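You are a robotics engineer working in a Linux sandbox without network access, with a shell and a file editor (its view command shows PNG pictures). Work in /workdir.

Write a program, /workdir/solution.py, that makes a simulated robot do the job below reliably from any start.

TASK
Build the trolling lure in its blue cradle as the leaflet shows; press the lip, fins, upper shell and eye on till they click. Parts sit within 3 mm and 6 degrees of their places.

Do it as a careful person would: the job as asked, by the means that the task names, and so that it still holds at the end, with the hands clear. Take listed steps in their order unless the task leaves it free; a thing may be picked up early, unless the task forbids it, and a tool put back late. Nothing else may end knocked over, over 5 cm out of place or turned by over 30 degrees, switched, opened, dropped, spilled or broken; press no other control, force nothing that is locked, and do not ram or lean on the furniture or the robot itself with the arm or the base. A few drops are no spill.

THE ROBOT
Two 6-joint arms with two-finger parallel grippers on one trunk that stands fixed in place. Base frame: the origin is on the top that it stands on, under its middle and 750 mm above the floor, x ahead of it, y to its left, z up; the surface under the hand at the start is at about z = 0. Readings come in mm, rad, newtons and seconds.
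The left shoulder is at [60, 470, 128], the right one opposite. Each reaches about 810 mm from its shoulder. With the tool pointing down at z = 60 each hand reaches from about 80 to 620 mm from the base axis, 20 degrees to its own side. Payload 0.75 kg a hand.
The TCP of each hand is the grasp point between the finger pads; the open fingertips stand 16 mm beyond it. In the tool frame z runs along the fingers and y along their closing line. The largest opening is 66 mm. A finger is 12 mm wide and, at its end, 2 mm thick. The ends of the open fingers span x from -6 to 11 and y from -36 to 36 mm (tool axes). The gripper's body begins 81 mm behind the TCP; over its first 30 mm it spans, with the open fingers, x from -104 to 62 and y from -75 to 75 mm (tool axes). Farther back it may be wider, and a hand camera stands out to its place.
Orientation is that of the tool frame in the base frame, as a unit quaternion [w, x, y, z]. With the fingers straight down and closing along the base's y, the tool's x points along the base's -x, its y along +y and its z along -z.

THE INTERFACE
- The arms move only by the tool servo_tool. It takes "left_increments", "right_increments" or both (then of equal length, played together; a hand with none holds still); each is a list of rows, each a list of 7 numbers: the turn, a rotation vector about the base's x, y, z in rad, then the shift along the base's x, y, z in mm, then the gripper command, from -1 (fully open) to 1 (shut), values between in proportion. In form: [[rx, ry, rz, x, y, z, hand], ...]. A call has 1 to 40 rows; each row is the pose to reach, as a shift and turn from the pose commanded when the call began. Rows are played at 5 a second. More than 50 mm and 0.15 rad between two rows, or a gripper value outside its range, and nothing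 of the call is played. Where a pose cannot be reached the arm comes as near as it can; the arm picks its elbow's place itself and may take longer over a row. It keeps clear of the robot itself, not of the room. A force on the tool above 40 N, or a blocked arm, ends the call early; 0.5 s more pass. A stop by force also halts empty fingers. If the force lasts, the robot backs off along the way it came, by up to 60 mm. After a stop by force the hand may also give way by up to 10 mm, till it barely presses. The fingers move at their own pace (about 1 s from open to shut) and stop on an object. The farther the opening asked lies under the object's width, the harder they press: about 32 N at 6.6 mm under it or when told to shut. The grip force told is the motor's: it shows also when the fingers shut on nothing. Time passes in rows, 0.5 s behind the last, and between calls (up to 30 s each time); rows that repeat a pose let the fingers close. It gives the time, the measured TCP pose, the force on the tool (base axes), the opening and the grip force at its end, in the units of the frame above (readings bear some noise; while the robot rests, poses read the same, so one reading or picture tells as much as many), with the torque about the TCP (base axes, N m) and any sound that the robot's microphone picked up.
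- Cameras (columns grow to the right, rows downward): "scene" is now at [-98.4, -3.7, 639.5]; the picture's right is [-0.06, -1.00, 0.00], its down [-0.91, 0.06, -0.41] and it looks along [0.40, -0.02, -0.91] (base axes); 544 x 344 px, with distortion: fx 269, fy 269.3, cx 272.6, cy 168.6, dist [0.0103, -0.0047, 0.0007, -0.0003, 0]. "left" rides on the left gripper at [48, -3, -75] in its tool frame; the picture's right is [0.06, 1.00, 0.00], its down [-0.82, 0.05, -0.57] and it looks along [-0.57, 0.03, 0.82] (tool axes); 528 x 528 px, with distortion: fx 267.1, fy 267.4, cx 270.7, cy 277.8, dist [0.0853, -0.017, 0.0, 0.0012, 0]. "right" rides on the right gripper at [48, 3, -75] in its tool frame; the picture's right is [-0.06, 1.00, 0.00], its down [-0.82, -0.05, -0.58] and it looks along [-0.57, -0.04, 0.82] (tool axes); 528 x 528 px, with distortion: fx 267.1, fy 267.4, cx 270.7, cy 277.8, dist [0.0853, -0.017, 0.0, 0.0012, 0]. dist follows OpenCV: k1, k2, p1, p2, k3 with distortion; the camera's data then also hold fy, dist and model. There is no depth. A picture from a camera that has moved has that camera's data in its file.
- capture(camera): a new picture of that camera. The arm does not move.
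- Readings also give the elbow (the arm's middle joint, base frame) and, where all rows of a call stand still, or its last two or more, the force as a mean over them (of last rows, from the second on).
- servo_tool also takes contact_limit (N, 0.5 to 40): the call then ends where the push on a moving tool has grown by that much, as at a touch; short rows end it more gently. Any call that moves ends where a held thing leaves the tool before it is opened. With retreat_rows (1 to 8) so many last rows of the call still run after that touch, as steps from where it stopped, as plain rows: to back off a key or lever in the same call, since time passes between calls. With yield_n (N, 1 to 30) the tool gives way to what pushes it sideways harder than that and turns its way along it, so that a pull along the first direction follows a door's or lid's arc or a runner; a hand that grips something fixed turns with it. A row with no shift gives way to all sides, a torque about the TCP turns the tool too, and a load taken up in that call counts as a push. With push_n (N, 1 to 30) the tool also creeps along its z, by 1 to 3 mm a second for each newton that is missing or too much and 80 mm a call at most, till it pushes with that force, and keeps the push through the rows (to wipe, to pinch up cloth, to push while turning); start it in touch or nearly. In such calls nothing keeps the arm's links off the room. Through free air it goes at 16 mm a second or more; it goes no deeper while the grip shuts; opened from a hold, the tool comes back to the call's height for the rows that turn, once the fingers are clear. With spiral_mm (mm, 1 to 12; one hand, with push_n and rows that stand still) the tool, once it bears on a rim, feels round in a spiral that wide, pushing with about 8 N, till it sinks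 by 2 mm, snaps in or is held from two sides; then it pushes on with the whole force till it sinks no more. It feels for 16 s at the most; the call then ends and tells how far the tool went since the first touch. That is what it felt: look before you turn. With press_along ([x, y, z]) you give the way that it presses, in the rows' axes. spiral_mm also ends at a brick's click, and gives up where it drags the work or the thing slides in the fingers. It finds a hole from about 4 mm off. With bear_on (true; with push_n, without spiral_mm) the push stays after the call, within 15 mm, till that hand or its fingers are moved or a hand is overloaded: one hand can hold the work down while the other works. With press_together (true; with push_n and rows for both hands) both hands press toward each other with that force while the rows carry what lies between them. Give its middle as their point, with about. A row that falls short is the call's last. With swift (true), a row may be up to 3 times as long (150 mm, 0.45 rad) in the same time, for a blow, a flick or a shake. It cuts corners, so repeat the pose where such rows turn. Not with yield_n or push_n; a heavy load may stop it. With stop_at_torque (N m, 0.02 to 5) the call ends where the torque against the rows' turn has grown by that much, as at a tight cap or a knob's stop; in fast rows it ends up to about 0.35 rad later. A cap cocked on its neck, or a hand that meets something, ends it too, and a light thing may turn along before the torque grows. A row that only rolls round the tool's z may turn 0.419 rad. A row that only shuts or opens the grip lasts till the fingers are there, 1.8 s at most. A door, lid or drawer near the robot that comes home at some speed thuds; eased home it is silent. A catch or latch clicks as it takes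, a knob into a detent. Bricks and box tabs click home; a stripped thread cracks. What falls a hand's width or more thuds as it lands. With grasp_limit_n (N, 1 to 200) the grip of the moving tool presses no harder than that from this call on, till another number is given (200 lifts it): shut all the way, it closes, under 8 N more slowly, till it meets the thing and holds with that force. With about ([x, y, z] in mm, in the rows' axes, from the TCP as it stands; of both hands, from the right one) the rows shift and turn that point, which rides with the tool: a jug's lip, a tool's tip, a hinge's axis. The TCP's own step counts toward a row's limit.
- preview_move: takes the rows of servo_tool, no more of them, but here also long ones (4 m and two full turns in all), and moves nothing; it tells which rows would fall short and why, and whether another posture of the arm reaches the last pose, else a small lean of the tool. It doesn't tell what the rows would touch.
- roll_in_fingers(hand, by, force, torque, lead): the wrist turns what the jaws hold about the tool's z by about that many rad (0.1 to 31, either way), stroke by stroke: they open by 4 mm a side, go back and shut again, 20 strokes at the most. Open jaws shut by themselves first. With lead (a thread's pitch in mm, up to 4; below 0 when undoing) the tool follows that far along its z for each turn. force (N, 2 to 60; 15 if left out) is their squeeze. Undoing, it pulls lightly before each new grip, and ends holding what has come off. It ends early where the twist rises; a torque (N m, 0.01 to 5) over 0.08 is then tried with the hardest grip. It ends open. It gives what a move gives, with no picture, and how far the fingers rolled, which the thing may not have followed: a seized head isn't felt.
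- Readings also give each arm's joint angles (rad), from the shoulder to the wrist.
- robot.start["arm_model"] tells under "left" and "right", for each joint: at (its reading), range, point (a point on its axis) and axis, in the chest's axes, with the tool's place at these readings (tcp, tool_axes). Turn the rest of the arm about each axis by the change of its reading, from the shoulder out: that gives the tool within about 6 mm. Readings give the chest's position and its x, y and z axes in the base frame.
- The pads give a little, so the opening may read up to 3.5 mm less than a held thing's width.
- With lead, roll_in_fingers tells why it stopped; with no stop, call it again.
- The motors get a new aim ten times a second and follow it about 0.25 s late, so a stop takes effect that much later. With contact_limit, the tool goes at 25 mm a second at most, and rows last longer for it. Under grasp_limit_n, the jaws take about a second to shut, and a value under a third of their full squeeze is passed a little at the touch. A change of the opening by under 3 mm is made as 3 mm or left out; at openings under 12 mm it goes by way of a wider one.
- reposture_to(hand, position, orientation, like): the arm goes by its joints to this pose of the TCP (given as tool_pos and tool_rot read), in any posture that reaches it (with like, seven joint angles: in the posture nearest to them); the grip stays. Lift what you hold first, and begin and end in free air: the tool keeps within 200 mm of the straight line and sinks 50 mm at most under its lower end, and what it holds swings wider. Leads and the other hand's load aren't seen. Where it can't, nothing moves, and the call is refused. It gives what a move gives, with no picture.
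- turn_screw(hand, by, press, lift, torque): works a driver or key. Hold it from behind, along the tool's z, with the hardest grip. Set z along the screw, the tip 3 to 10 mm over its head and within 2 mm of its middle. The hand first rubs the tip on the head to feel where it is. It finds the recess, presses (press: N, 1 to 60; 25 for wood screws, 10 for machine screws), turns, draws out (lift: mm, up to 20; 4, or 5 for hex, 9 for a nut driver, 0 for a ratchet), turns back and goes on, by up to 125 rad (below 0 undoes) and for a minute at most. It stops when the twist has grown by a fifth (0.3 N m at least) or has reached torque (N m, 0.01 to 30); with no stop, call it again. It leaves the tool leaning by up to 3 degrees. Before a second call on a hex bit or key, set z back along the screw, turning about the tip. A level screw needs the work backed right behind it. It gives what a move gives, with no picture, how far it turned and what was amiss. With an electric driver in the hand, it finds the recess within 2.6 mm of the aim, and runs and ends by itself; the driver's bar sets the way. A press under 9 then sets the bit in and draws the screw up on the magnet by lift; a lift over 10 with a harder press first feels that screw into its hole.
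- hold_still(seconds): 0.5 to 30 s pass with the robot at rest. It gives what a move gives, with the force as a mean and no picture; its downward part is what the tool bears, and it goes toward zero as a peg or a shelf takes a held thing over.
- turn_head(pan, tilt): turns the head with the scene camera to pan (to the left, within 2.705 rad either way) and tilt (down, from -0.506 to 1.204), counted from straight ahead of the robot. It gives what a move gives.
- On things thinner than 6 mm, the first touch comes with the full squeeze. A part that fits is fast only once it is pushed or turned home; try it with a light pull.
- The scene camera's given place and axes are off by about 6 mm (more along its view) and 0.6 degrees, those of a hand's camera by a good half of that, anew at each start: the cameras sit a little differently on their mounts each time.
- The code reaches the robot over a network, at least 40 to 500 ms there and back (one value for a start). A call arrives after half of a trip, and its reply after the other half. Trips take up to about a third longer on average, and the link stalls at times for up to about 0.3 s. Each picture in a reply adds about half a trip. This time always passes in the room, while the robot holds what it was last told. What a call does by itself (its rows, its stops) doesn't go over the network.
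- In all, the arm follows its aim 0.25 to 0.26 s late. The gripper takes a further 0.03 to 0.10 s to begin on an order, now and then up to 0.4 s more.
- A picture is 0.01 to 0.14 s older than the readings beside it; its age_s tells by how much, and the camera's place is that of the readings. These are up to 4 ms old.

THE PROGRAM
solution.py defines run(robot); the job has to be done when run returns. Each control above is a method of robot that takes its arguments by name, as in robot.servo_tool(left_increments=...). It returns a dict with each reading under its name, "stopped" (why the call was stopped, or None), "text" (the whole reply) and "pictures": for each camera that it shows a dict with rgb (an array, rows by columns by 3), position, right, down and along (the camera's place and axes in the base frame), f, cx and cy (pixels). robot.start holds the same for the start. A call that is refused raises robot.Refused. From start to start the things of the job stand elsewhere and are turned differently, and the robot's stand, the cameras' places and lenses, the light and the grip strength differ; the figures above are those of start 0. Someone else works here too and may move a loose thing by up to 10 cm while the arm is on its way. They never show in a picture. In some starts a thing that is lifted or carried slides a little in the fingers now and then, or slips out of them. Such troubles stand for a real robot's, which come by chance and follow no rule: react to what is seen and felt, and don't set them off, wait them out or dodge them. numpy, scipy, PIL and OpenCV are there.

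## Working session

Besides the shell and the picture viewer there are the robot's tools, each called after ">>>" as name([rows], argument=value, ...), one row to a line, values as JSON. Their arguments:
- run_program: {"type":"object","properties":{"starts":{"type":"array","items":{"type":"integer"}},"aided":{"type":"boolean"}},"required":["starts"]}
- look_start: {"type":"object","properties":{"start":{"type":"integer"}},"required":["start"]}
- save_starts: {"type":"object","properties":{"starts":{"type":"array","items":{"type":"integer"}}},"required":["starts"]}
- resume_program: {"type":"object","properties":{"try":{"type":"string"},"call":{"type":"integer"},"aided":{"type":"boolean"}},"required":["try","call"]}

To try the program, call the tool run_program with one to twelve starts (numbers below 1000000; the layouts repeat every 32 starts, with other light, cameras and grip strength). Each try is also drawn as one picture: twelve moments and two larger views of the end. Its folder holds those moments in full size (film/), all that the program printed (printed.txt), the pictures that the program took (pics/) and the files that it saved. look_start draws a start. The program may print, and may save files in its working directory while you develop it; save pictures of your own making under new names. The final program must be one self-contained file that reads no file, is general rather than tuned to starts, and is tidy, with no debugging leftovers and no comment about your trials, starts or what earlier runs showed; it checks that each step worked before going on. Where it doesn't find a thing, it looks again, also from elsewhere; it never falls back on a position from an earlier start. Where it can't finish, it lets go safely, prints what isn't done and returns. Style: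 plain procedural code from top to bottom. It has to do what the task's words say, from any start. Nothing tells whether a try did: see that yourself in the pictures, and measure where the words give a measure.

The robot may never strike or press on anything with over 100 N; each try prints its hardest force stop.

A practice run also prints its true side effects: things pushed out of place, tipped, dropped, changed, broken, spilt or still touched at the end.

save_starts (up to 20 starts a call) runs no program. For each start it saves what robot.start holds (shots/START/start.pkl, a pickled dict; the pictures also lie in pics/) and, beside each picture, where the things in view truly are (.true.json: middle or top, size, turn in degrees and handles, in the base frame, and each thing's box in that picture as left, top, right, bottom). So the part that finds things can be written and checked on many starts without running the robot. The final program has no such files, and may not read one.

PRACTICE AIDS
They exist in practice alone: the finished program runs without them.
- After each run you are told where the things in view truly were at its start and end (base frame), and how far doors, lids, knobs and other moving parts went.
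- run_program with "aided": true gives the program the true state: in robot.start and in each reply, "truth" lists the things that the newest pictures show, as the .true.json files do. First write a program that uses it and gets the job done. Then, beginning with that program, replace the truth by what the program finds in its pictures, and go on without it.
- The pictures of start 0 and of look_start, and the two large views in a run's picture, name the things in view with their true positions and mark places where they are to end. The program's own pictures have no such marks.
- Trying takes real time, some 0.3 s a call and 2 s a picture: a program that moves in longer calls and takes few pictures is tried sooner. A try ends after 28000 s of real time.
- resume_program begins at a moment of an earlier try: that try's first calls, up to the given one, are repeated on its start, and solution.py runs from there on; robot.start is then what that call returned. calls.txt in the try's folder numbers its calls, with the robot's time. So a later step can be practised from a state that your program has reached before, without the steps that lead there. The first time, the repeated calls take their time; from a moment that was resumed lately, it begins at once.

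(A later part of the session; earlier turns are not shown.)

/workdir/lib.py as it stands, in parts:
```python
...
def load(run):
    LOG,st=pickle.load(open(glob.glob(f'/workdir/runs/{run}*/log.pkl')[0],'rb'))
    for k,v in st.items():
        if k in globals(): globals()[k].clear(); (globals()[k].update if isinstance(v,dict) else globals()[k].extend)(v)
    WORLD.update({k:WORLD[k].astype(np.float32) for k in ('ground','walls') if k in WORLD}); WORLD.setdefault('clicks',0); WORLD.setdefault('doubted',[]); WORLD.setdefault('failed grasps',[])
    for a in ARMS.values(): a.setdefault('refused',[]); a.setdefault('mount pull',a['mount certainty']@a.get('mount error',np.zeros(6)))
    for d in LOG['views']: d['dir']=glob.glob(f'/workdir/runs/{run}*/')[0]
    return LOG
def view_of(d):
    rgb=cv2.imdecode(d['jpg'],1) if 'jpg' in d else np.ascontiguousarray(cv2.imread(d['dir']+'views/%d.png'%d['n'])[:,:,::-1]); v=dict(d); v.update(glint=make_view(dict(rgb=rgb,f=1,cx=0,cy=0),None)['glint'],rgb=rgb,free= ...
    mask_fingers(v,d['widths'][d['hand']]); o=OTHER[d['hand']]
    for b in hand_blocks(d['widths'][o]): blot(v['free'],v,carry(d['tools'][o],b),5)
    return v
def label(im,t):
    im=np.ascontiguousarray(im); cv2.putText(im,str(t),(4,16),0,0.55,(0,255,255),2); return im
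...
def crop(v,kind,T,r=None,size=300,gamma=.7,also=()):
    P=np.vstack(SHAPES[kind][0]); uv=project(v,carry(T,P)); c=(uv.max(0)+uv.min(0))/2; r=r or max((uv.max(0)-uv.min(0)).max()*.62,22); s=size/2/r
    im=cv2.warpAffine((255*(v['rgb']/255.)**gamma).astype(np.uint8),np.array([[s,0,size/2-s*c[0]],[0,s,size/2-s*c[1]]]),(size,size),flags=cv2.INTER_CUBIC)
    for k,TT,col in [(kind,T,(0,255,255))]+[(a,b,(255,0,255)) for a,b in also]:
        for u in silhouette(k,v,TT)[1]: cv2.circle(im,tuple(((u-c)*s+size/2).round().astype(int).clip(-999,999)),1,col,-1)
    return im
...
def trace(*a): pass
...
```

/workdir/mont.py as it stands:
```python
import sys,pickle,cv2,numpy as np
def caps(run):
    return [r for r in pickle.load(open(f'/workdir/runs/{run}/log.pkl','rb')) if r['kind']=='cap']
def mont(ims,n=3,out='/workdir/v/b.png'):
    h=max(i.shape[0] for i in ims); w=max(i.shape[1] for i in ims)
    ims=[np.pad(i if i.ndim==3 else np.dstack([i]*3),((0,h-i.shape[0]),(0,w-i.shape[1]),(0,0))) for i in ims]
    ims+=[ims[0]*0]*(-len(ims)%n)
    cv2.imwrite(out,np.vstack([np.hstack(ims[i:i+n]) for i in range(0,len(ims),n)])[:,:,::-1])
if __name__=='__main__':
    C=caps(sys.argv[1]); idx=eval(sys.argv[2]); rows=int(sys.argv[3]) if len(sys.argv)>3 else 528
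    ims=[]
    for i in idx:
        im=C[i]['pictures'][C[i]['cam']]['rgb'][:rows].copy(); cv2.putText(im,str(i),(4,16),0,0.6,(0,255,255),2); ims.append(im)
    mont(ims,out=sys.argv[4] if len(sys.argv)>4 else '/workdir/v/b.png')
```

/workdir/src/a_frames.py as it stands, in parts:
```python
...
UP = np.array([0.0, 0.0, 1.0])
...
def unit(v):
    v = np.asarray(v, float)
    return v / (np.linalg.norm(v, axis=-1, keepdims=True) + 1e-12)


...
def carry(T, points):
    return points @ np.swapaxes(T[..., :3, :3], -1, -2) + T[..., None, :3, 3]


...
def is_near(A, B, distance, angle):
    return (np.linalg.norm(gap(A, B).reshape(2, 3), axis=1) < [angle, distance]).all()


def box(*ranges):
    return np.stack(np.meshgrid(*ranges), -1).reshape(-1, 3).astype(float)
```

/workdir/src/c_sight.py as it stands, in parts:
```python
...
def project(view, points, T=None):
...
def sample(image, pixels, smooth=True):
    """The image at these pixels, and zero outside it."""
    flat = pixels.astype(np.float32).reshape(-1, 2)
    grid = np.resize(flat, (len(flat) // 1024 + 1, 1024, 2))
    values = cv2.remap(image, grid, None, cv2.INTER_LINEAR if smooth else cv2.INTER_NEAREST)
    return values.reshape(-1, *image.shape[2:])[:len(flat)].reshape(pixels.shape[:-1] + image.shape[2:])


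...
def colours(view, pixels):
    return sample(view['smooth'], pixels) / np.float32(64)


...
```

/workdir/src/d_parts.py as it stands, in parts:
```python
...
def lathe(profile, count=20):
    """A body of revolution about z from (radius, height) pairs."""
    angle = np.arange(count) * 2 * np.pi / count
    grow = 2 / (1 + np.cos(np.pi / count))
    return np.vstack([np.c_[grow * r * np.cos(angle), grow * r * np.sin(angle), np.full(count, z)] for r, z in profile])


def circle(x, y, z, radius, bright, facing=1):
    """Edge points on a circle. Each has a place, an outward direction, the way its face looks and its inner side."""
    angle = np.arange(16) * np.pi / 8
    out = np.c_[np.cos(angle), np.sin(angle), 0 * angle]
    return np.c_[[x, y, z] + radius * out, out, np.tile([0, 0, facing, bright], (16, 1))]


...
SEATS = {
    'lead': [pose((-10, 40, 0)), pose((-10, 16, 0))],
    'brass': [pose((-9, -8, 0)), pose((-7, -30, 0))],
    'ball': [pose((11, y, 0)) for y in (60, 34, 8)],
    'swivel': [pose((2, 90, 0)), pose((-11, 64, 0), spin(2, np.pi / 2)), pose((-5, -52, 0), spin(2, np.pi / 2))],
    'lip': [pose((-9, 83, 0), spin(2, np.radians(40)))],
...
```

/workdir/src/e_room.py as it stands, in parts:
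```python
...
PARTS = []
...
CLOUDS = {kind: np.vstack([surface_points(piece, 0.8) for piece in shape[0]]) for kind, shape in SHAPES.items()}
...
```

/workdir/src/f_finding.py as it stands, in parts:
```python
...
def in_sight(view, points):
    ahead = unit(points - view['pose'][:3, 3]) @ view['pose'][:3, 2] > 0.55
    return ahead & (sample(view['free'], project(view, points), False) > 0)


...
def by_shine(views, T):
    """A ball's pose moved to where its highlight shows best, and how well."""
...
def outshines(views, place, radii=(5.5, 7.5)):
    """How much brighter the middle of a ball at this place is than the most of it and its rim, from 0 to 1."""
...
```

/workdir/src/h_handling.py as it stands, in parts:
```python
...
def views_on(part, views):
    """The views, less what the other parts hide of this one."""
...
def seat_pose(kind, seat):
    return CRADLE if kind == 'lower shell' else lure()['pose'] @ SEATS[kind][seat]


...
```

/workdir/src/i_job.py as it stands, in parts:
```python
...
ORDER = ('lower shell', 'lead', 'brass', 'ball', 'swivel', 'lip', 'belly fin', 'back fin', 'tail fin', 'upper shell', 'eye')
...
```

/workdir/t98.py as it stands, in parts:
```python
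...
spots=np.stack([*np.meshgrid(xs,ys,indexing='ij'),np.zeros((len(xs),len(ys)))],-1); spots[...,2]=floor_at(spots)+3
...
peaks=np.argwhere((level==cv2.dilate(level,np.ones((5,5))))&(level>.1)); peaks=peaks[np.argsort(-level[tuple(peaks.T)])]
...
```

```bash
cd /workdir && cat src/e_room.py; sed -n 1,110p src/c_sight.py
```

```text
# ---------------------------------------------------------------- keeping clear

MAP_CORNER, MAP_SIZE = np.array([-450, -700]), (950, 1400)
RIBS = [(-72, y, 2 * out + 7, 8, 40) for y, out in ((78, 26.1), (24, 30), (-36, 25.7), (-88, 17.3))]
STANDS = [(100, 197, 64, 8, 27), (100, 68, 56, 8, 27), (100, -70, 68, 8, 20), (100, -190, 68, 8, 20)]
LEAFLET_HALF, TABLE_END = 210, 382
ELBOW_ROOM = 28      # what one arm keeps from the other
BODY = np.vstack([box(np.linspace(-35, 30, 4), np.linspace(-75, 75, 7), (-97, -130)),
                  box(np.linspace(-108, -50, 4), (-30, 0, 30), (-97, -135)), box(-72, (-52, 52), -97),
                  box((40, 62), (-25, 0, 25), (-82, -120)), box((-50, 50), (-50, 50), -200)])
WORLD = {'clicks': 0, 'lure home': False, 'failed grasps': [], 'doubted': []}
PARTS = []


def surface_points(piece, spacing=1.0):
    """Points spread over a convex piece."""
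    points = []
    for corners in piece[ConvexHull(piece).simplices]:
        steps = np.linspace(0, 1, int(np.ptp(corners, axis=0).max() / spacing) + 2)
        a, b = (grid.ravel() for grid in np.meshgrid(steps, steps))
        points.append(np.c_[a, b, 1 - a - b][a + b < 1.001] @ corners)
    points = np.vstack(points)
    return points[np.unique((points / spacing).round(), axis=0, return_index=True)[1]]


CLOUDS = {kind: np.vstack([surface_points(piece, 0.8) for piece in shape[0]]) for kind, shape in SHAPES.items()}
FINGER_CLOUD, BODY_CLOUD = (np.vstack([surface_points(block, 10) for block in blocks])
                            for blocks in (FINGER_BLOCKS, BODY_BLOCKS))


def cells(points):
    index = np.clip((points[..., :2] - MAP_CORNER).round().astype(int), 0, np.array(MAP_SIZE) - 1)
    return index[..., 0], index[..., 1]


def map_room(leaflet=None):
    """The heights of all that is fixed: the kit, the leaflet, the wall, the feet of the arms and of the camera's post."""
    x, y = np.meshgrid(*[np.arange(n) + c for n, c in zip(MAP_SIZE, MAP_CORNER)], indexing='ij')
    ground = np.zeros(MAP_SIZE, np.float32)
    for a, b, length, width, top in [(0, 0, *2 * MAT_HALF, MAT_TOP), PLATE] + HOLDERS + STANDS + RIBS + POSTS:
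        ground[(abs(x - a) <= length / 2) & (abs(y - b) <= width / 2)] = top
    table = np.dstack([x, y, 0 * x])
    leaflet, half = (pose((164, 0, 0)), 310) if leaflet is None else (leaflet, LEAFLET_HALF + 8)
    x, y, _ = np.moveaxis(carry(inverse(leaflet), table), -1, 0)
    walls = np.maximum(np.clip(1.9 * (x + 4), 0, 270) * (abs(y) < half), 600 * (table[..., 0] > TABLE_END))
    drift = np.mean([carry(inverse(arm['base']), shoulder(hand)[None]) - arm['shoulder'] for hand, arm in ARMS.items()], axis=0)
    x, y, _ = np.moveaxis(carry(inverse(ARMS['left']['base']), table) - drift, -1, 0)
    post = np.clip(2.5 * (40 - x), 0, 600) * (abs(y) < 36)
    walls = np.max([walls, post, 12 * (np.hypot(x + 6, y) < 54), 600 * (np.hypot(x, y) < 24)], axis=0)
    for hand in HANDS:
        away = np.linalg.norm((table - shoulder(hand))[..., :2], axis=-1)
        walls = np.maximum(walls, np.select([away < 80, away < 110], [200, 25]))
    WORLD['ground'], WORLD['walls'] = ground, walls.astype(np.float32)


def height_map(without=()):
    heights = np.maximum(WORLD['ground'], WORLD['walls'])
    for part in PARTS:
        if part['pose'] is not None and not any(part is other for other in without):
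            points = carry(part['pose'], CLOUDS[part['kind']])
            np.maximum.at(heights, cells(points), points[:, 2])
    return heights


def widened(heights, by):
    return cv2.dilate(heights, cv2.getStructuringElement(cv2.MORPH_ELLIPSE, (2 * by + 1, 2 * by + 1)))


def finger_points(width, backs=(0, 2, 4, 7, 10, 14, 19, 25, 32, 41, 53, 75)):
    return np.vstack([box(np.linspace(-5.2 - .35 * back, 5.4 + .2 * back, 5),
                          np.outer((-1, 1), width / 2 + np.array([.1 * back, .5 + .28 * back, 1 + .45 * back])), -back)
                      for back in backs])


def clearance(heights, T, points):
    """How high the lowest of the points that ride with T stays over the map."""
    points = carry(T, points)
    return (points[..., 2] - heights[cells(points)]).min(-1)


def held_parts():
    return [part for part in PARTS if part['hand']]


def hand_points(hand):
    """The hand with what it holds."""
    points = [BODY, finger_points(ARMS[hand]['width'], (0, 10, 25, 50))]
    return np.vstack(points + [carry(part['in hand'], CLOUDS[part['kind']][::40]) for part in PARTS if part['hand'] == hand])


def hand_cloud(width):
    return np.vstack([(FINGER_CLOUD + [0, width / 2, 0]) * [1, side, 1] for side in (1, -1)] + [BODY_CLOUD])


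def arm_cloud(hand, T):
    """Points all over the hand and along the forearm, with the tool at T."""
    q = joints_for(hand, T)
    arm = ARMS[hand]
    elbow = arm['shoulder'] + arm['links'][0] * (spin(2, q[0]) @ spin(1, q[1]))[:, 2]
    forearm = np.linspace(carry(arm['base'], elbow[None])[0], T[:3, 3] - 180 * T[:3, 2], 16)
    return np.vstack([carry(T, hand_cloud(arm['width'])), (forearm[:, None] + box(*[(-25, 25)] * 3)).reshape(-1, 3)])


def distance_to(cloud, points):
    return cKDTree(cloud).query(points, distance_upper_bound=100)[0]


def follow(robot, hand, goal, pace=40.0):
    """Goes to these joint angles evenly."""
    arm = ARMS[hand]
    while True:
        aim = arm['q'] + arm['slack']
        end = goal + np.clip(arm['slack'] + 3 * (goal - arm['q']), -FRICTION_BAND, FRICTION_BAND)
        path = forward(hand, np.linspace(aim, end, 21))
        steps = np.abs(displacement(path[:-1], path[1:])).reshape(-1, 2, 3)
        count = int(25 * (np.linalg.norm(steps, axis=2) / [0.14, pace]).max()) + 2
        share = np.arange(1, count + 1) / count
        share = (share - 0.25 * np.sin(2 * np.pi * share) / (2 * np.pi))[:38, None]
        reply = play(robot, hand, forward(hand, aim + share * (end - aim)), 2)
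        if reply['stopped'] or count <= 38:
            return reply


def at_least(T, axis, least):
    """Poses that are shifted along an axis, where they fall short of a value on it."""
    return shifted(T, np.multiply.outer(np.maximum(least - T[..., axis, 3], 0), np.eye(3)[axis]))


def nearest_joints(hand, T):
    return np.clip(joints_for(hand, np.array(T)), JOINT_LOW, JOINT_HIGH)


def off_the_walls(hand, T, walls):
    """T, or a pose farther back along the tool from which the hand can rise well clear of the walls."""
    back = backed(T, np.arange(0, 161, 40))
    clear = (clearance(walls, back, hand_points(hand)) > 0) & (joint_room(hand, back) > 0)
    return back[clear.argmax()]


def route(hand, T, start=None):
    """Joint angles by which the hand gets to T over all that stands between, and the room that the other arm leaves.

    The ways that are tried lead straight there, then higher and higher, then farther from the camera's post."""
    heights, points = widened(height_map(held_parts()), 12), hand_points(hand)
    walls, ends = cv2.dilate(WORLD['walls'], np.ones((41, 41))), np.array([tool(hand) if start is None else start, T])
    free = np.array([off_the_walls(hand, end, walls) for end in ends])
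    ways = [[ends]] + [[ends, free, at_least(free, 2, level)] for level in range(0, 240, 15)]
    detours = [stages + [at_least(stages[-1], 0, ARMS[hand]['base'][0, 3] + 220)] for stages in ways[11::3]]
    for stages in ways + detours + ways[-1:]:
        way = true_pose(hand, np.linspace(*nearest_joints(hand, stages[-1]), 60), ARMS[hand]['calibration'])
        off_ends = np.minimum(*[np.linalg.norm(displacement(way, way[k]) * ([100] * 3 + [1] * 3), axis=1) for k in (0, -1)])
        if (clearance(heights, way, points) > np.minimum(8 + off_ends / 3, 22)).all():
            break
    other = arm_cloud(OTHER[hand], tool(OTHER[hand]))
    room = distance_to(other, np.vstack([arm_cloud(hand, on) for on in [*way[2::4], T]])).min()
    stops = nearest_joints(hand, [pair[0] for pair in stages] + [pair[1] for pair in stages[::-1]])
    return [q for before, q in zip(stops, stops[1:]) if not np.allclose(q, before)], room


def travel(robot, hand, T, ask_way=True):
    """Takes the hand to T, and the other one out of its way if asked; tells whether nothing stopped it."""
    if joint_room(hand, T) < -0.05:
        trace('unreachable', hand, T)
        return False
    stops, room = route(hand, T)
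    crossing = SIDES[hand] * (T[1, 3] - tool(OTHER[hand])[1, 3]) < 0
    if ask_way and (crossing or room < ELBOW_ROOM) and not park(robot, OTHER[hand]):
        if not park_both(robot):
            return False
        stops = route(hand, T)[0]
    return not any(follow(robot, hand, q)['stopped'] for q in stops)


def tool_turns(leans):
    """Directions of the tool: straight down and leaning by these degrees to all sides, at all turns about itself."""
    angles = np.radians(np.arange(0, 360, 15))
    leaning = np.vstack([turn(np.radians(lean) * np.c_[np.cos(angles), np.sin(angles), 0 * angles][::2 if lean else 24])
                         for lean in leans])
    return (leaning[:, None] @ spin(2, angles) @ DOWN).reshape(-1, 3, 3)


def shunned(hand, T):
    """A price for poses in which the arm nears its own shoulder or the camera's post, or like one that it was refused."""
    q, neck = joints_for(hand, T), carry(T, box(0, 0, (-116, -166, -216)))
    near = np.linalg.norm(neck - shoulder(hand), axis=-1).min(-1)
    forearm = neck[..., 2:, :] + np.arange(0, 0.4, 0.08)[:, None] * (shoulder(hand) - neck[..., 2:, :])
    post = np.linalg.norm((forearm - base_pose(hand, ARMS[hand]['calibration'])[:3, 3])[..., :2], axis=-1).min(-1)
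    price = 0.2 * (np.maximum(215 - near, 0) + np.maximum(90 - post, 0)) + 30 * ((near < 192) | (post < 70))
    for refused in ARMS[hand]['refused']:
        price += np.maximum(12 - np.linalg.norm((q - refused) * [60, 60, 60, 25, 25, 15], axis=-1), 0) / 2
    return price


def effort(hand, T):
    """How unwelcome a pose is to the arm: out of reach, near its limits or leaning."""
    room, stretch = joint_room(hand, T), np.maximum(1.1 - joints_for(hand, T)[..., 2], 0)
    price = 3 * np.maximum(0.15 - room, 0) / 0.15 + 2 * stretch + 5 * (1 + T[..., 2, 2]) + shunned(hand, T)
    return np.where(room > 0, price, np.inf)


def way_to(hand, T):
    return np.abs(joints_for(hand, T) - ARMS[hand]['q']) @ [1, 1, 1, .5, .5, .25]


VIEW_TURNS = tool_turns((0, 15, 30, 45))


def viewpoint(hand, place, distance, along=-UP):
    """A new pose from which the hand's camera sees a place clear of its fingers, as nearly along a direction as it can."""
    ray = unit([-0.17, 0, 1])
    T = pose(place, VIEW_TURNS) @ pose(-distance * ray - ARMS[hand]['mount'][:3, 3])
    cost = effort(hand, T) + way_to(hand, T) + 3 * np.linalg.norm(VIEW_TURNS @ ray - unit(along), axis=1)
    cost += 3 * (np.linalg.norm(((T - tool(hand)) @ ARMS[hand]['mount'])[:, :3, 3], axis=1) < 45)
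    cost[clearance(widened(height_map(held_parts()), 12), T, hand_points(hand)) < 15] = np.inf
    return T[cost.argmin()] if np.isfinite(cost.min()) else None


WATCH_RAYS = unit([(-0.08, 0, 1), (-0.08, 0.4, 1), (-0.08, -0.4, 1), (-0.45, 0, 1), (-0.85, 0, 1)])


def watch(robot, hand, place, facing=(0, 0, 0)):
    """Brings a hand to where its camera sees, from the side, what the other one does at a place."""
    other, mount = tool(OTHER[hand]), ARMS[hand]['mount']
    ARMS[hand]['grip'] = -1.0
    cloud, heights = arm_cloud(OTHER[hand], other), widened(height_map(held_parts()), 12)
    T = np.vstack([[tool(hand)]] + [pose(place, VIEW_TURNS) @ pose(-distance * ray - mount[:3, 3])
                                    for distance in (150, 175, 205, 240, 280) for ray in WATCH_RAYS])
    sight = place - (T @ mount)[:, :3, 3]
    distance, toward = np.linalg.norm(sight, axis=1), unit(sight)
    crossing = toward @ unit(place - (other @ ARMS[OTHER[hand]]['mount'])[:3, 3])
    cost = (distance / 45 + 4 * crossing ** 2 + 5 * np.abs(toward[:, 2] + 0.62) - 3 * np.abs(toward @ facing)
            + 0.4 * way_to(hand, T) + 15 * np.maximum(0.25 - joint_room(hand, T), 0) + shunned(hand, T))
    cost[joint_room(hand, T) < 0.08] = np.inf
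    cost[0] += -0.8 if ARMS[hand]['width'] > 60 and (WATCH_RAYS @ (toward[0] @ T[0, :3, :3])).max() > 0.985 else np.inf
    points = np.vstack([BODY, finger_points(66, (0, 25, 50))])
    order = cost.argsort()[:min(np.isfinite(cost).sum(), 4000)]
    order = order[clearance(heights, T[order], points) > 14]
    order = order[(distance_to(cloud, carry(T[order], points)).min(1) > 42) | (order == 0)]
    line = place - toward[order, None] * np.arange(25, 150, 8)[:, None]
    cost = (cost[order] + 0.4 * np.maximum(14 - distance_to(cloud, line).min(1), 0)
            + 9 * (line[..., 2] < heights[cells(line)]).any(1))
    for best in order[cost.argsort()][:240:4]:
        if best == 0 or route(hand, T[best])[1] > ELBOW_ROOM:
            trace('watch', hand, int(best), int(distance[best]), toward[best], crossing[best])
            return best == 0 or travel(robot, hand, T[best], False)
    trace('watch none')
    return False


ESCAPES = np.array(sorted(box((0, -60, 60), (0, -60, 60), (0, 50, 130)), key=np.linalg.norm))


def park(robot, hand, least=ELBOW_ROOM):
    """Takes a hand to its own side, with a step round the other one if need be; tells whether it is there."""
    T = ARMS[hand]['base'] @ pose((270, SIDES[hand] * 370, 175), spin(2, -SIDES[hand] * 0.45) @ DOWN)
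    if np.linalg.norm(tool(hand)[:3, 3] - T[:3, 3]) < 30:
        return True
    if route(hand, T)[1] > least:
        return travel(robot, hand, T, False)
    heights = widened(height_map(held_parts()), 12)
    for aside in shifted(tool(hand), ESCAPES[1:]):
        if (joint_room(hand, aside) > 0 and clearance(heights, aside, hand_points(hand)) > 15
                and route(hand, aside)[1] > least and route(hand, T, aside)[1] > least):
            trace('escape', hand, aside[:3, 3] - tool(hand)[:3, 3])
            return travel(robot, hand, aside, False) and travel(robot, hand, T, False)
    return False


def park_both(robot):
    """One arm may have to go first to free the other, or pass closer to it than is welcome."""
    trace('park both')
    return any(all([park(robot, hand, least) for hand in HANDS]) for least in (ELBOW_ROOM, ELBOW_ROOM, 18, 10, 10, 4, -1))


# ---------------------------------------------------------------- the kit's fixed parts

BRIGHT, DARK, LINE, EITHER = 1, -1, 0, 2      # what an edge has on its inner side
MAT_HALF, MAT_TOP = np.array([145.0, 310.0]), 10.0
# Flat tops as x, y, length along x, length along y, height.
PLATE = (-72, 3, 83.5, 245.5, 21.7)
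CRADLE = pose((-72, 1.9, 44.2))      # where the lure lies in it
HOLDERS = ([(-105, y, 23, 23, 16) for y in (270, 220)] + [(-53, y, 21, 21, 16) for y in (270, 220)]
           + [(8, y, 18.6, 18.6, 20.8) for y in (270, 220, 170)] + [(22, y, 17, 18, 20.3) for y in (100, 38, -24)]
           + [(28, -120.8, 14, 38, 21.8), (28, -150.8, 14, 14, 24), (28, -231.7, 12, 12, 20)]
           + [(x, y, 16, 16, 22.5) for x, y in ((-24, -260.7), (-75, -197.3), (-105, -262.6))]
           + [(x, y, 12, 12, 18) for x, y in ((-45, -257.6), (-55, -189.8), (-105, -237.7))])
POSTS = ([(-71, y, 12, 6, 41.5) for y in (111.5, -107.4)]
         + [(-72 + side * out, y, 7, 8, 40) for y, out in ((78, 26.1), (24, 30), (-36, 25.7), (-88, 17.3))
            for side in (-1, 1)])


def kit_edges():
    """Points on the kit's edges: place, outward direction, brighter side (0: a line), warm or cold."""
    rows = []
    tops = ([(top, 1, 1) for top in HOLDERS] + [(top, 1, 0) for top in POSTS]
            + [(PLATE, 1, -1), ((0, 0, *2 * MAT_HALF, MAT_TOP), -1, 0)])
    for (x, y, *size, z), bright, warm in tops:
        for axis in (0, 1):
            length = size[1 - axis]
            for along in np.linspace(-1, 1, int(max(3, min(length / 3, length / 8 + 6)))) * (length / 2 - 1.8):
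                for out in (np.eye(3)[axis], -np.eye(3)[axis]):
                    rows.append([*(x, y, z) + out * size[axis] / 2 + along * np.eye(3)[1 - axis], *out, bright, warm])
    for x in np.arange(-135, 140, 20):
        for y in np.arange(-290, 300, 20):
            if abs(x - PLATE[0]) > 50 or abs(y - PLATE[1]) > 135:
                rows += [[x, y + 10, MAT_TOP, 1, 0, 0, 0, 0], [x + 10, y, MAT_TOP, 0, 1, 0, 0, 0]]
    rows = np.array(rows)
    return rows[:, :3], rows[:, 3:6], rows[:, 6], rows[:, 7]


KIT_POINTS, KIT_OUTWARD, KIT_BRIGHT, KIT_WARM = kit_edges()


# ---------------------------------------------------------------- pictures

def picture_pose(picture):
    u, _, v = np.linalg.svd(np.array([picture['right'], picture['down'], picture['along']], float).T)
    return pose(picture['position'], u @ v)


def make_view(picture, T):
    rgb = np.asarray(picture['rgb'])
    white = cv2.GaussianBlur(np.log(rgb.min(2) + np.float32(12)), (0, 0), 0.8)
    glint = cv2.morphologyEx(white, cv2.MORPH_TOPHAT, np.ones((11, 11)))
    return {'rgb': rgb, 'pose': T, 'free': np.ones(rgb.shape[:2], np.uint8),
            'glint': np.clip(400 * (glint - 0.2), 0, 255).astype(np.uint8),
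            'smooth': cv2.GaussianBlur(rgb.astype(np.uint16) * 64, (0, 0), 0.7),
            'focal': np.array([picture['f'], picture.get('fy', picture['f'])]),
            'centre': np.array([picture['cx'], picture['cy']]),
            'dist': np.array(picture.get('dist', [0.0] * 5), float)}


def project(view, points, T=None):
    seen = carry(inverse(view['pose'] if T is None else T), points)
    x, y = (seen[..., k] / np.maximum(seen[..., 2], 1.0) for k in (0, 1))
    r2 = np.minimum(x * x + y * y, 3.0)
    k1, k2, p1, p2, k3 = view['dist']
    radial = 1 + r2 * (k1 + r2 * (k2 + r2 * k3))
    return np.stack([x * radial + 2 * p1 * x * y + p2 * (r2 + 2 * x * x),
                     y * radial + 2 * p2 * x * y + p1 * (r2 + 2 * y * y)], -1) * view['focal'] + view['centre']


def rays(view, pixels):
    flat = (np.asarray(pixels, float).reshape(-1, 1, 2) - view['centre']) / view['focal']
    flat = cv2.undistortPoints(flat, np.eye(3), view['dist']).reshape(-1, 2)
    return unit(np.c_[flat, np.ones(len(flat))]) @ view['pose'][:3, :3].T


def on_level(view, pixels, height):
    eye, along = view['pose'][:3, 3], rays(view, pixels)
    return eye + along * ((height - eye[2]) / np.minimum(along[:, 2], -1e-3))[:, None]


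def sample(image, pixels, smooth=True):
    """The image at these pixels, and zero outside it."""
    flat = pixels.astype(np.float32).reshape(-1, 2)
    grid = np.resize(flat, (len(flat) // 1024 + 1, 1024, 2))
    values = cv2.remap(image, grid, None, cv2.INTER_LINEAR if smooth else cv2.INTER_NEAREST)
    return values.reshape(-1, *image.shape[2:])[:len(flat)].reshape(pixels.shape[:-1] + image.shape[2:])


def blot(mask, view, points, grow):
    """Clears the mask where the hull of these points shows."""
    points = points[carry(inverse(view['pose']), points)[:, 2] > 0]
    if len(points) > 2:
        hull = cv2.convexHull(np.clip(project(view, points), -3000, 3000).round().astype(np.int32))
        cv2.fillConvexPoly(mask, hull, 0)
        cv2.polylines(mask, [hull], True, 0, grow)


def without(view, parts, grow=3):
    """The view, less what these parts cover."""
    free = view['free'].copy()
    for part in parts:
        for piece in SHAPES[part['kind']][0]:
            blot(free, view, carry(part['pose'], piece), grow)
    return dict(view, free=free)


def image_normals(view, points, along, outward):
    """Where edge points show, and the direction across the edge in the picture, pointing outward."""
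    at, ahead, out = (project(view, points + step) for step in (0, 0.2 * along, 0.2 * outward))
```

```bash
cd /workdir && grep -E ' (=====|plan|search|confirm|LOST|shut|strayed) ' runs/042_start136/trace.txt | cut -c1-150 | awk '{ if ($2=="search") {printf "%s S%s%s ", $1,$4,substr($5,1,1)} else if ($2=="shut") {printf " shut %s", $3} else if ($2=="confirm") {printf " c%s", $NF} else printf "\n%s", $0 }' | head -50
```

```text
68 ===== lower shell 0
68 plan left lower shell@[100.2 129. 24.5] s0.91 False 3.81 cs0.83 shut 52.50
110 ===== lead 0
110 plan right lead@[-141. 80.8 21. ] s0.91 False 0.26 cs0.67 shut 11.60
133 LOST lead@[-92.5 52.9 92.4] s0.91140 S2F 
140 plan left lead@[ 8.1 251.1 21. ] s0.64 False 0.74 cs0.62 shut 11.60
181 ===== lead 1
181 plan left lead@[-105.3 8.8 44.6] s0.62 True 18.05 cs0.24197 S4F 197 S4T 205 S8F 205 S8T 209 S2F 209 S2T 
209 plan left lead@[-51. 50.3 40.6] s0.48 False inf213 S2F 213 S2T 222 S6F 222 S6T 227 S2F 227 S2T 235 S6F 235 S6T 282 S26F 282 S26T 
282 plan left lead@[183.1 166.4 6.5] s0.43 False inf286 S2F 286 S2T 291 S4F 291 S4T 295 S2F 295 S2T 299 S4F 299 S4T 344 S24F 344 S24T 386 S44F 386 S44T 395 S48F 395 S48T 408 S54F 408 S54T 
408 plan left lead@[-47. 70.7 28.5] s0.29 False inf414 S2F 
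414 plan left lead@[-37.9 17.8 28.2] s0.36 False inf418 S2F 
418 plan right lead@[-81.4 18.2 55.1] s0.41 False 0.09 cs0.22428 S5F 428 S5T 
428 plan right lead@[-105.3 52. 44.5] s0.36 True 16.69 cs0.18439 S5F 439 S5T 
439 plan right lead@[-103.9 63. 40.7] s0.41 True 80.80 cs0.13453 S3F 453 S3T 463 S7F 463 S7T 468 S2F 468 S2T 476 S6F 476 S6T 523 S26F 523 S26T 569 S46F 569 S46T 577 S50F 577 S50T 589 S56F 589 S56T 
589 plan left lead@[-104.1 61.3 28.3] s0.26 False inf594 S2F 594 S2T 605 S6F 605 S6T 610 S2F 610 S2T 618 S6F 618 S6T 665 S26F 665 S26T 711 S46F 711 S46T 719 S50F 719 S50T 732 S56F 732 S56T 
732 plan right lead@[169.1 -35.7 6.5] s0.31 True 28.61 cs0.07745 S5F 745 S5T 749 S7F 749 S7T 753 S2F 753 S2T 757 S4F 757 S4T 804 S24F 804 S24T 
804 plan left lead@[-50.7 -44.1 27.7] s0.37 False inf808 S2F 808 S2T 816 S6F 816 S6T 
816 plan right lead@[-40.7 -15. 47.2] s0.45 False 3.78 cs0.10828 S5F 828 S5T 836 S9F 836 S9T 840 S2F 
840 plan left lead@[-33.6 45.4 28.3] s0.46 True 34.80 cs0.07853 S5F 853 S5T 862 S9F 862 S9T 867 S2F 867 S2T 
867 plan left lead@[-38.5 40.4 39.5] s0.38 False inf871 S2F 871 S2T 
871 plan right lead@[-38.6 8.4 44.2] s0.38 True 17.13 cs0.24883 S5F 883 S5T 891 S9F 
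891 plan left lead@[-81.8 98.2 32.9] s0.37 False inf895 S2F 
895 plan right lead@[-62.5 37.9 55.2] s0.38 False 0.11 cs0.17905 S5F 905 S5T 913 S9F 913 S9T 917 S2F 
917 plan right lead@[-39. -1. 44.2] s0.49 True 17.15 cs0.25929 S5F 929 S5T 937 S9F 937 S9T 941 S2F 941 S2T 949 S6F 
949 plan left lead@[-46.3 61.4 28.2] s0.38 False inf953 S2F 953 S2T 961 S6F 961 S6T 966 S2F 
966 plan left lead@[-38.2 9.3 28.2] s0.47 False inf970 S2F 
970 plan right lead@[-34. 53.9 28.3] s0.37 True 33.17 cs0.15984 S5F 984 S5T 992 S9F 
992 plan right lead@[-45.8 -53.2 48.3] s0.39 False 4.03 cs0.001005 S5F 1005 S5T 1013 S9F 1013 S9T 1017 S2F 
1017 plan left lead@[-36.7 -22.7 28.2] s0.60 False inf1022 S2F 1022 S2T 
1022 plan left lead@[-38. 39.2 44.2] s0.45 True 16.53 cs0.171034 S5F 1034 S5T 1042 S9F 1042 S9T 
```

```bash
cd /workdir && cat t98.py; echo ----; cat t42.py; echo ---; grep -E ' (=====|plan|search|confirm|LOST|strayed|seat) ' runs/042_start132/trace.txt | awk '/===== ball/{f=1} f' | cut -c1-170 | head -30
```

```text
exec(open('lib.py').read())
L=load('042_start141'); at_mark('042_start141','lower shell0'); print(missing())
V=[view_of(d) for d in L['views'] if d['tag']=='survey' and d['widths'][d['hand']]>60]
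xs,ys=np.arange(-250,370,2.),np.arange(-480,480,2.)
spots=np.stack([*np.meshgrid(xs,ys,indexing='ij'),np.zeros((len(xs),len(ys)))],-1); spots[...,2]=floor_at(spots)+3
open_table = cv2.erode(WORLD['walls'][cells(spots)], np.ones((7, 7))) == 0
U=(unexplained(V,'lip',spots)*open_table).astype(np.float32)
level=cv2.GaussianBlur(U,(0,0),7.5)
peaks=np.argwhere((level==cv2.dilate(level,np.ones((5,5))))&(level>.1)); peaks=peaks[np.argsort(-level[tuple(peaks.T)])]
print([(*spots[tuple(p)][:2].astype(int).tolist(),float(level[tuple(p)].round(2))) for p in peaks][:30])
cv2.imwrite('v/b.png',cv2.resize((255*np.vstack([U,level*2]).clip(0,1)).astype(np.uint8),None,fx=2,fy=2)[::-1,::-1])
----
# collect check views (after let go) and evaluate presence scores for filled and empty seats
exec(open('lib.py').read())
import collections,re
def pairs(run):
    for f in sorted(glob.glob('runs/%s_start*'%run)):
        L=load(f[5:]); ns=[int(l.split()[0]) for l in open(f+'/trace.txt') if l.split()[1]=='seat']
        for n in ns:
            D=[d for d in L['views'] if d['n']<=n][-2:]; PARTS[:]=D[1]['parts']; yield f[-2:],n,D[1]['tag'],[view_of(d) for d in D]
def measure(part,V):
    kind,T=part['kind'],part['pose']; V=views_on(part,V)
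    if kind=='ball':
        F,g=by_shine(V,T); return g*outshines(V,F[:3,3]),np.linalg.norm(F[:3,3]-T[:3,3]),np.mean([shine(v,T[None,:3,3])[0] for v in V]),outshines(V,T[:3,3])
    F,s=fit_part(kind,V,T,[.02]*3+[.5,.5,.7],(3,2,2)); return s,np.linalg.norm(displacement(T,F)[3:]),likeness(kind,V,F)
if __name__=='__main__':
    R=collections.defaultdict(list); order=[(k,s) for k in ORDER for s in range(len(SEATS.get(k,[0])))]
    for name,n,tag,V in pairs(sys.argv[1]):
        if tag[0]=='lower shell': continue
        p=[p for p in PARTS if (p['kind'],p['seat'])==tag][0]; R[tag[0],1].append((measure(p,V),name,n))
        i=order.index(tag)+1
        if i<len(order):
            k,s=order[i]; R[k,0].append((measure(dict(kind=k,seat=s,pose=seat_pose(k,s),hand=None),V),name,n))
    for (k,pos),r in sorted(R.items()):
        r.sort(key=lambda x:x[0][0]*(1 if pos else -1)); print(k,pos,len(r),np.median([x[0] for x in r],0),*['%s:%d%s'%(x[1],x[2],np.array(x[0])) for x in r[:4]])
---
328 ===== ball 0
328 plan left ball@[ 50.5 148.4 16. ] s0.78 False 0.12
336 confirm ball@[ 50.5 148.4 16. ] s0.78 ball@[ 50.5 149.9 16. ] s0.47
360 seat [-1.5 1.5 0. ] r[0. 0. 0.] 0.21 2
364 seat [ 5. -0.5 0. ] r[0. 0. 0.] 0.00 2
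372 search ball 2 False {}
372 strayed ball@[-62.8 63.4 50.2] s0.40 [-1.8 1. 6.1] r[0. 0. 0.]
372 plan left ball@[-62.8 63.4 50.2] s0.40 False 0.09
378 confirm ball@[-62.8 63.4 50.2] s0.40 ball@[-60.6 62.9 50.2] s0.20
386 search ball 5 False {'ball': 1}
386 search ball 5 True {'ball': 1}
399 search ball 9 False {'ball': 1}
399 search ball 9 True {'ball': 1}
399 plan left ball@[-16.3 166.9 16. ] s0.55 False 0.15
405 confirm ball@[-16.3 166.9 16. ] s0.55 ball@[-16.2 166.8 16. ] s0.58
612 search ball 2 False {'ball': 2}
612 search ball 2 True {'ball': 2}
622 search ball 6 False {'ball': 2}
622 search ball 6 True {'ball': 2}
622 plan right ball@[151.5 -58. 6. ] s0.65 False 5.68
630 confirm ball@[151.5 -58. 6. ] s0.65 ball@[151. -57.6 6. ] s0.71
692 seat [0.5 2. 0. ] r[-0. -0. 0.] 0.82 2
692 ===== ball 1
744 search ball 20 False {'ball': 1}
744 plan left ball@[-60. 162.5 16. ] s0.62 False 0.63
750 confirm ball@[-60. 162.5 16. ] s0.62 ball@[-60.4 162.5 16. ] s0.26
777 seat [-1. 2.5 0. ] r[-0. 0. 0.] 0.75 2
777 ===== ball 2
827 search ball 20 False {}
827 plan left ball@[-111.6 63.5 27.7] s0.50 False 1.70
```

```bash
cd /workdir && cat > t99.py <<'E'
exec(open('t42.py').read().split("if __name__")[0])
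ims=[]
for run,ns in (('042_start132',(360,364)),):
    L=load(run)
    for n in ns:
        for d in [d for d in L['views'] if d['n']<=n][-2:]:
            PARTS[:]=d['parts']; v=view_of(d)
            for s in (0,1):
                T=seat_pose('ball',s); r=16*267/np.linalg.norm(v['pose'][:3,3]-T[:3,3])
                ims.append(label(crop(dict(v,free=0*v['free']),'ball',T,r=r,size=190,gamma=1),'%d s%d'%(d['n'],s)))
                ims.append(crop(dict(v,free=0*v['free'],rgb=np.dstack([v['glint']]*3)),'ball',T,r=r,size=190,gamma=1))
mont(ims,8)
E
python3 t99.py
```

```text
(no output)
```

View /workdir/v/b.png

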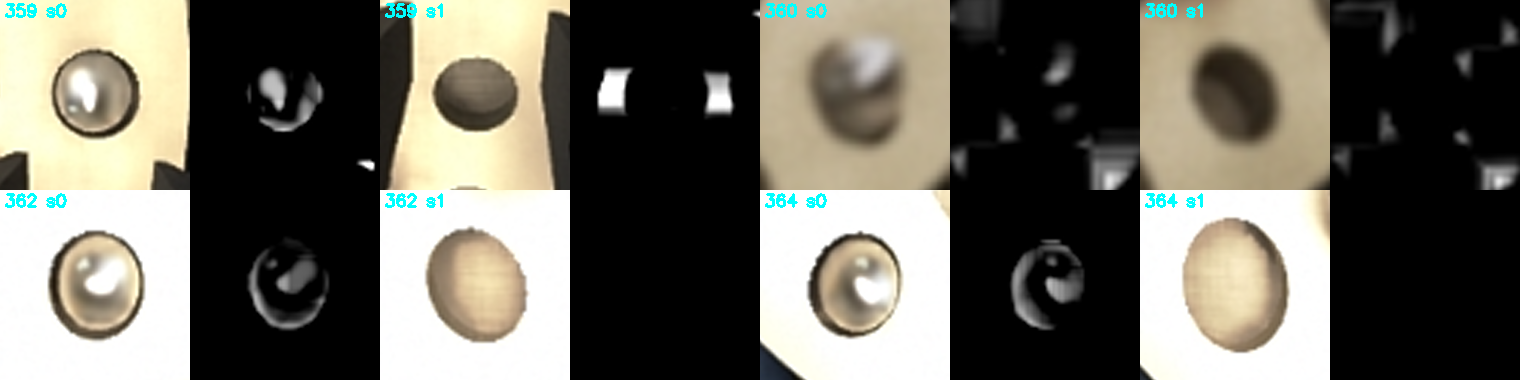

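```bash
cd /workdir && cat > t100.py <<'E'
exec(open('lib.py').read())
# dataset of rectified patches at ball seats
order=[(k,s) for k in ORDER for s in range(len(SEATS.get(k,[0])))]
out=[]
for f in sorted(glob.glob('runs/04[2]_start*')+glob.glob('runs/03[78]_start*')):
    L=load(f[5:]); ns=sorted({int(l.split()[0]) for l in open(f+'/trace.txt') if l.split()[1]=='seat'})
    for n in ns:
        D=[d for d in L['views'] if d['n']<=n][-2:]; tag=D[1]['tag']
        if tag[0] not in('brass','ball','swivel') : continue
        if '132' in f and n>364: continue
        PARTS[:]=D[1]['parts']; V=[view_of(d) for d in D]
        for s in range(3):
            filled=order.index(tag)>=order.index(('ball',s))
            p=[p for p in PARTS if (p['kind'],p['seat'])==('ball',s)]
            part=p[0] if p else dict(kind='ball',seat=s,pose=seat_pose('ball',s),hand=None)
            T=part['pose']; W=[v for v in views_on(part,V) if in_sight(v,carry(T,CLOUDS['ball'][::20])).mean()>.4]
            if not W: continue
            F,g=by_shine(W,T); old=g*outshines(W,F[:3,3],(4,))*is_near(F,T,4,1)
            P=[]
            for v in W:
                ray=unit(T[:3,3]-v['pose'][:3,3]); a=unit(np.cross(ray,UP+[.01,0,0])); b=np.cross(a,ray)
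                gr=np.arange(-10,10.1,.5); pts=T[:3,3]+gr[None,:,None]*a+gr[:,None,None]*b
                P.append((colours(v,project(v,pts)),in_sight(v,pts),ray,np.linalg.norm(T[:3,3]-v['pose'][:3,3])))
            out.append((f[5:].replace('_start','.'),n,s,filled,tag,old,P))
pickle.dump(out,open('balls.pkl','wb')); print(len(out))
E
time python3 t100.py
```

```text
775
real	0m23.167s
user	0m22.717s
sys	0m1.124s
```

```bash
cd /workdir && cat > t101.py <<'E'
exec(open('lib.py').read())
D=pickle.load(open('balls.pkl','rb'))
def feat(P,rr=3,pc=75,R=4.5):
    out=[]
    for rgb,seen,ray,dist in P:
        W=np.log(rgb.min(-1)+12).astype(np.float32)
        c=box(np.arange(-R,R+.1,.5),np.arange(-R,R+.1,.5),0)[:,:2]; c=c[np.hypot(*c.T)<=R]
        ring=lathe([(rr,0)],16)[:,:2]
        at=lambda p: sample(W,20+2*p)
        mid=at(c[:,None]+lathe([(.5,0)],4)[:,:2]).mean(-1)
        out.append((mid-np.percentile(at(c[:,None]+ring),pc,axis=-1)).max())
    return out
for kw in (dict(),dict(rr=2.5),dict(pc=85),dict(pc=65),dict(R=3.5),dict(R=3.5,pc=85),dict(R=3.5,rr=2.5,pc=85)):
  for agg in (np.mean,):
    s=np.array([agg(feat(d[6],**kw)) for d in D]); f=np.array([d[3] for d in D])
    print(kw,'filled',np.sort(s[f])[:8],np.median(s[f]).round(2),'empty',np.sort(s[~f])[::-1][:8])
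o=np.array([d[5] for d in D]); print('old filled',np.sort(o[f])[:18],'empty',np.sort(o[~f])[::-1][:8],f.sum())
s=np.array([np.mean(feat(d[6])) for d in D]); ims=[]
for i in list(np.where(f)[0][s[f].argsort()][:12])+list(np.where(~f)[0][(-s[~f]).argsort()][:12]):
    P=D[i][6]; im=np.hstack([cv2.resize(p[0].clip(0,255).astype(np.uint8),(123,123)) for p in (P+P)[:2]]); ims.append(label(im,'%s:%d %d %.2f %.2f'%(D[i][0][2:],D[i][1],D[i][2],s[i],o[i])))
mont(ims,6)
E
time python3 t101.py
```

```text
{} filled [0.05 0.22 0.23 0.26 0.28 0.29 0.29 0.3 ] 0.78 empty [0.8  0.5  0.5  0.47 0.38 0.38 0.37 0.3 ]
{'rr': 2.5} filled [0.07 0.18 0.24 0.3  0.3  0.31 0.31 0.31] 0.75 empty [0.75 0.44 0.34 0.32 0.31 0.28 0.25 0.22]
{'pc': 85} filled [-0.02  0.17  0.18  0.19  0.2   0.22  0.24  0.24] 0.68 empty [0.35 0.32 0.31 0.29 0.26 0.15 0.12 0.11]
{'pc': 65} filled [0.15 0.27 0.32 0.34 0.34 0.39 0.39 0.39] 0.87 empty [1.01 0.99 0.98 0.68 0.66 0.61 0.56 0.55]
{'R': 3.5} filled [0.03 0.2  0.21 0.23 0.26 0.27 0.28 0.28] 0.76 empty [0.5  0.38 0.38 0.3  0.24 0.22 0.2  0.19]
{'R': 3.5, 'pc': 85} filled [-0.03  0.08  0.09  0.12  0.15  0.19  0.2   0.21] 0.67 empty [0.35 0.31 0.29 0.14 0.12 0.1  0.1  0.09]
{'R': 3.5, 'rr': 2.5, 'pc': 85} filled [0.01 0.05 0.07 0.14 0.15 0.16 0.17 0.18] 0.64 empty [0.25 0.19 0.13 0.09 0.08 0.08 0.07 0.07]
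old filled [0. 0. 0. 0. 0. 0. 0. 0. 0. 0. 0. 0. 0. 0. 0. 0. 0. 0.] empty [0.34 0.31 0.18 0.14 0.12 0.12 0.11 0.08] 490
real	0m6.055s
user	0m6.072s
sys	0m0.122s
```

View /workdir/v/b.png

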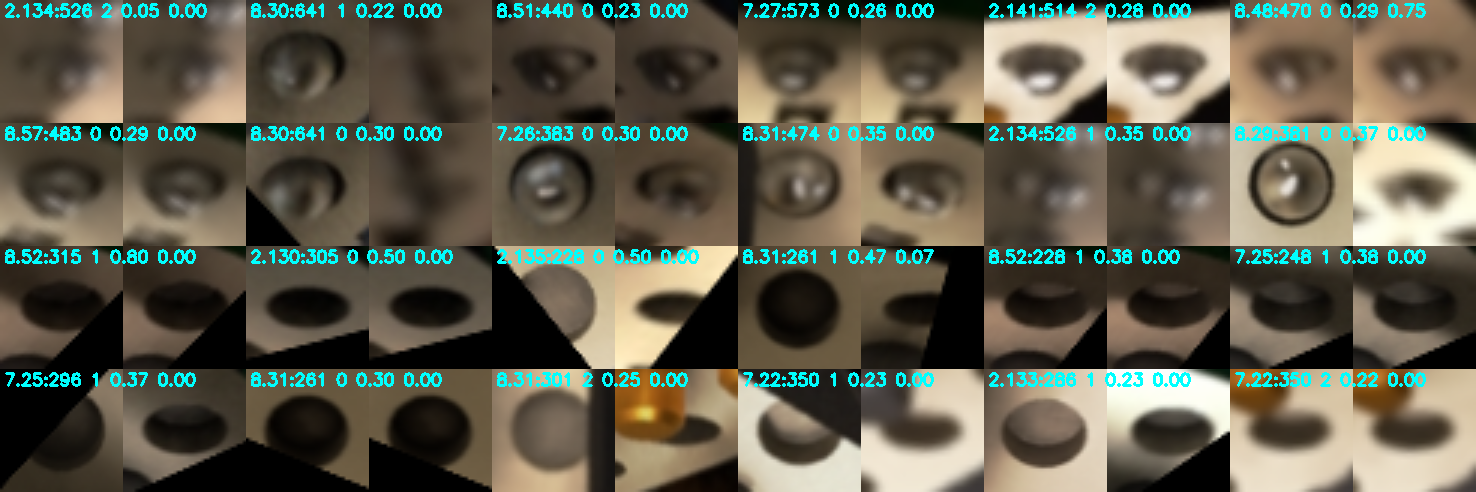

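```bash
cd /workdir && cat > t101.py <<'E'
exec(open('lib.py').read())
D=pickle.load(open('balls.pkl','rb'))
def feat(P,rr=3,pc=75,R=4.5):
    out=[]
    for rgb,seen,ray,dist in P:
        W=np.log(rgb.min(-1)+12).astype(np.float32)
        c=box(np.arange(-R,R+.1,.5),np.arange(-R,R+.1,.5),0)[:,:2]; c=c[np.hypot(*c.T)<=R]
        ring=lathe([(rr,0)],16)[:,:2]
        at=lambda p: sample(W,20+2*p)
        ok=sample(seen.astype(np.uint8),20+2*(c[:,None]+ring),False).all(-1)
        mid=at(c)
        out.append(((mid-np.percentile(at(c[:,None]+ring),pc,axis=-1))*ok).max())
    return out
for kw in (dict(),dict(pc=85),dict(pc=92),dict(R=3.5),dict(R=3.5,pc=85),dict(R=4,pc=80)):
  for agg in (np.max,):
    s=np.array([agg(feat(d[6],**kw)) for d in D]); f=np.array([d[3] for d in D]); own=np.array([d[4]==('ball',d[2]) for d in D])
    print(kw,'filled',np.sort(s[f])[[0,5,10,20,40]],'own',np.sort(s[own])[:5],np.median(s[f]).round(2),'empty',np.sort(s[~f])[::-1][:8])
E
time python3 t101.py
```

```text
{} filled [-0.    0.32  0.36  0.46  0.61] own [0.43 0.51 0.61 0.66 0.66] 1.0 empty [0.5  0.43 0.41 0.33 0.28 0.23 0.21 0.21]
{'pc': 85} filled [-0.    0.26  0.28  0.37  0.5 ] own [0.3  0.48 0.49 0.5  0.56] 0.92 empty [0.38 0.31 0.31 0.22 0.22 0.19 0.18 0.18]
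{'pc': 92} filled [-0.    0.14  0.25  0.31  0.39] own [0.25 0.38 0.41 0.43 0.46] 0.82 empty [0.33 0.3  0.22 0.2  0.18 0.17 0.16 0.16]
{'R': 3.5} filled [-0.    0.25  0.32  0.43  0.55] own [0.43 0.51 0.6  0.61 0.66] 0.99 empty [0.5  0.43 0.41 0.33 0.28 0.23 0.21 0.21]
{'R': 3.5, 'pc': 85} filled [-0.    0.14  0.26  0.31  0.44] own [0.3  0.48 0.49 0.5  0.56] 0.91 empty [0.38 0.31 0.31 0.22 0.22 0.19 0.18 0.18]
{'R': 4, 'pc': 80} filled [-0.    0.27  0.32  0.42  0.55] own [0.34 0.51 0.56 0.57 0.6 ] 0.96 empty [0.49 0.41 0.36 0.31 0.24 0.22 0.2  0.2 ]
real	0m5.149s
user	0m5.189s
sys	0m0.111s
```

```bash
cd /workdir && cat >> t98.py <<'E'
ring=np.zeros((33,33),np.uint8); cv2.circle(ring,(16,16),16,1,1)
for name,sc in (('ringmax',level-.7*cv2.dilate(level,ring)),('ringmax1',level-cv2.dilate(level,ring)),('dog',level-cv2.GaussianBlur(level,(0,0),15))):
    pk=peaks[np.argsort(-sc[tuple(peaks.T)])]
    print(name,[(*spots[tuple(p)][:2].astype(int).tolist(),round(float(sc[tuple(p)]),2)) for p in pk][:10])
E
python3 t98.py | cut -c1-700
```

```text
{'lead': 1, 'lip': 1}
[(-218, -20, 0.3400000035762787), (-218, 18, 0.3199999928474426), (102, 32, 0.3199999928474426), (368, 178, 0.3100000023841858), (98, 230, 0.28999999165534973), (178, -194, 0.2800000011920929), (180, 148, 0.27000001072883606), (6, 248, 0.27000001072883606), (20, -90, 0.23999999463558197), (168, 36, 0.23999999463558197), (368, 336, 0.23999999463558197), (-18, -250, 0.23000000417232513), (78, 116, 0.23000000417232513), (170, -22, 0.23000000417232513), (76, 160, 0.23000000417232513), (368, -300, 0.23000000417232513), (-112, -422, 0.2199999988079071), (98, -38, 0.2199999988079071), (-224, 354, 0.20999999344348907), (-96, -268, 0.20000000298023224), (290, -292, 0.1899999976158142), (-170, -368, 0
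ringmax [(102, 32, 0.2), (6, 248, 0.15), (-96, -268, 0.14), (368, 178, 0.13), (98, 230, 0.13), (98, -38, 0.13), (-218, -20, 0.12), (368, 336, 0.11), (180, 148, 0.11), (20, -90, 0.1)]
ringmax1 [(102, 32, 0.14), (-96, -268, 0.11), (6, 248, 0.09), (98, -38, 0.08), (-66, -194, 0.06), (-106, 62, 0.06), (98, 230, 0.06), (368, 336, 0.06), (368, 178, 0.05), (368, -300, 0.05)]
dog [(102, 32, 0.18), (-218, -20, 0.16), (178, -194, 0.14), (98, 230, 0.14), (180, 148, 0.14), (-218, 18, 0.14), (368, 178, 0.13), (-112, -422, 0.13), (-18, -250, 0.12), (6, 248, 0.12)]
```

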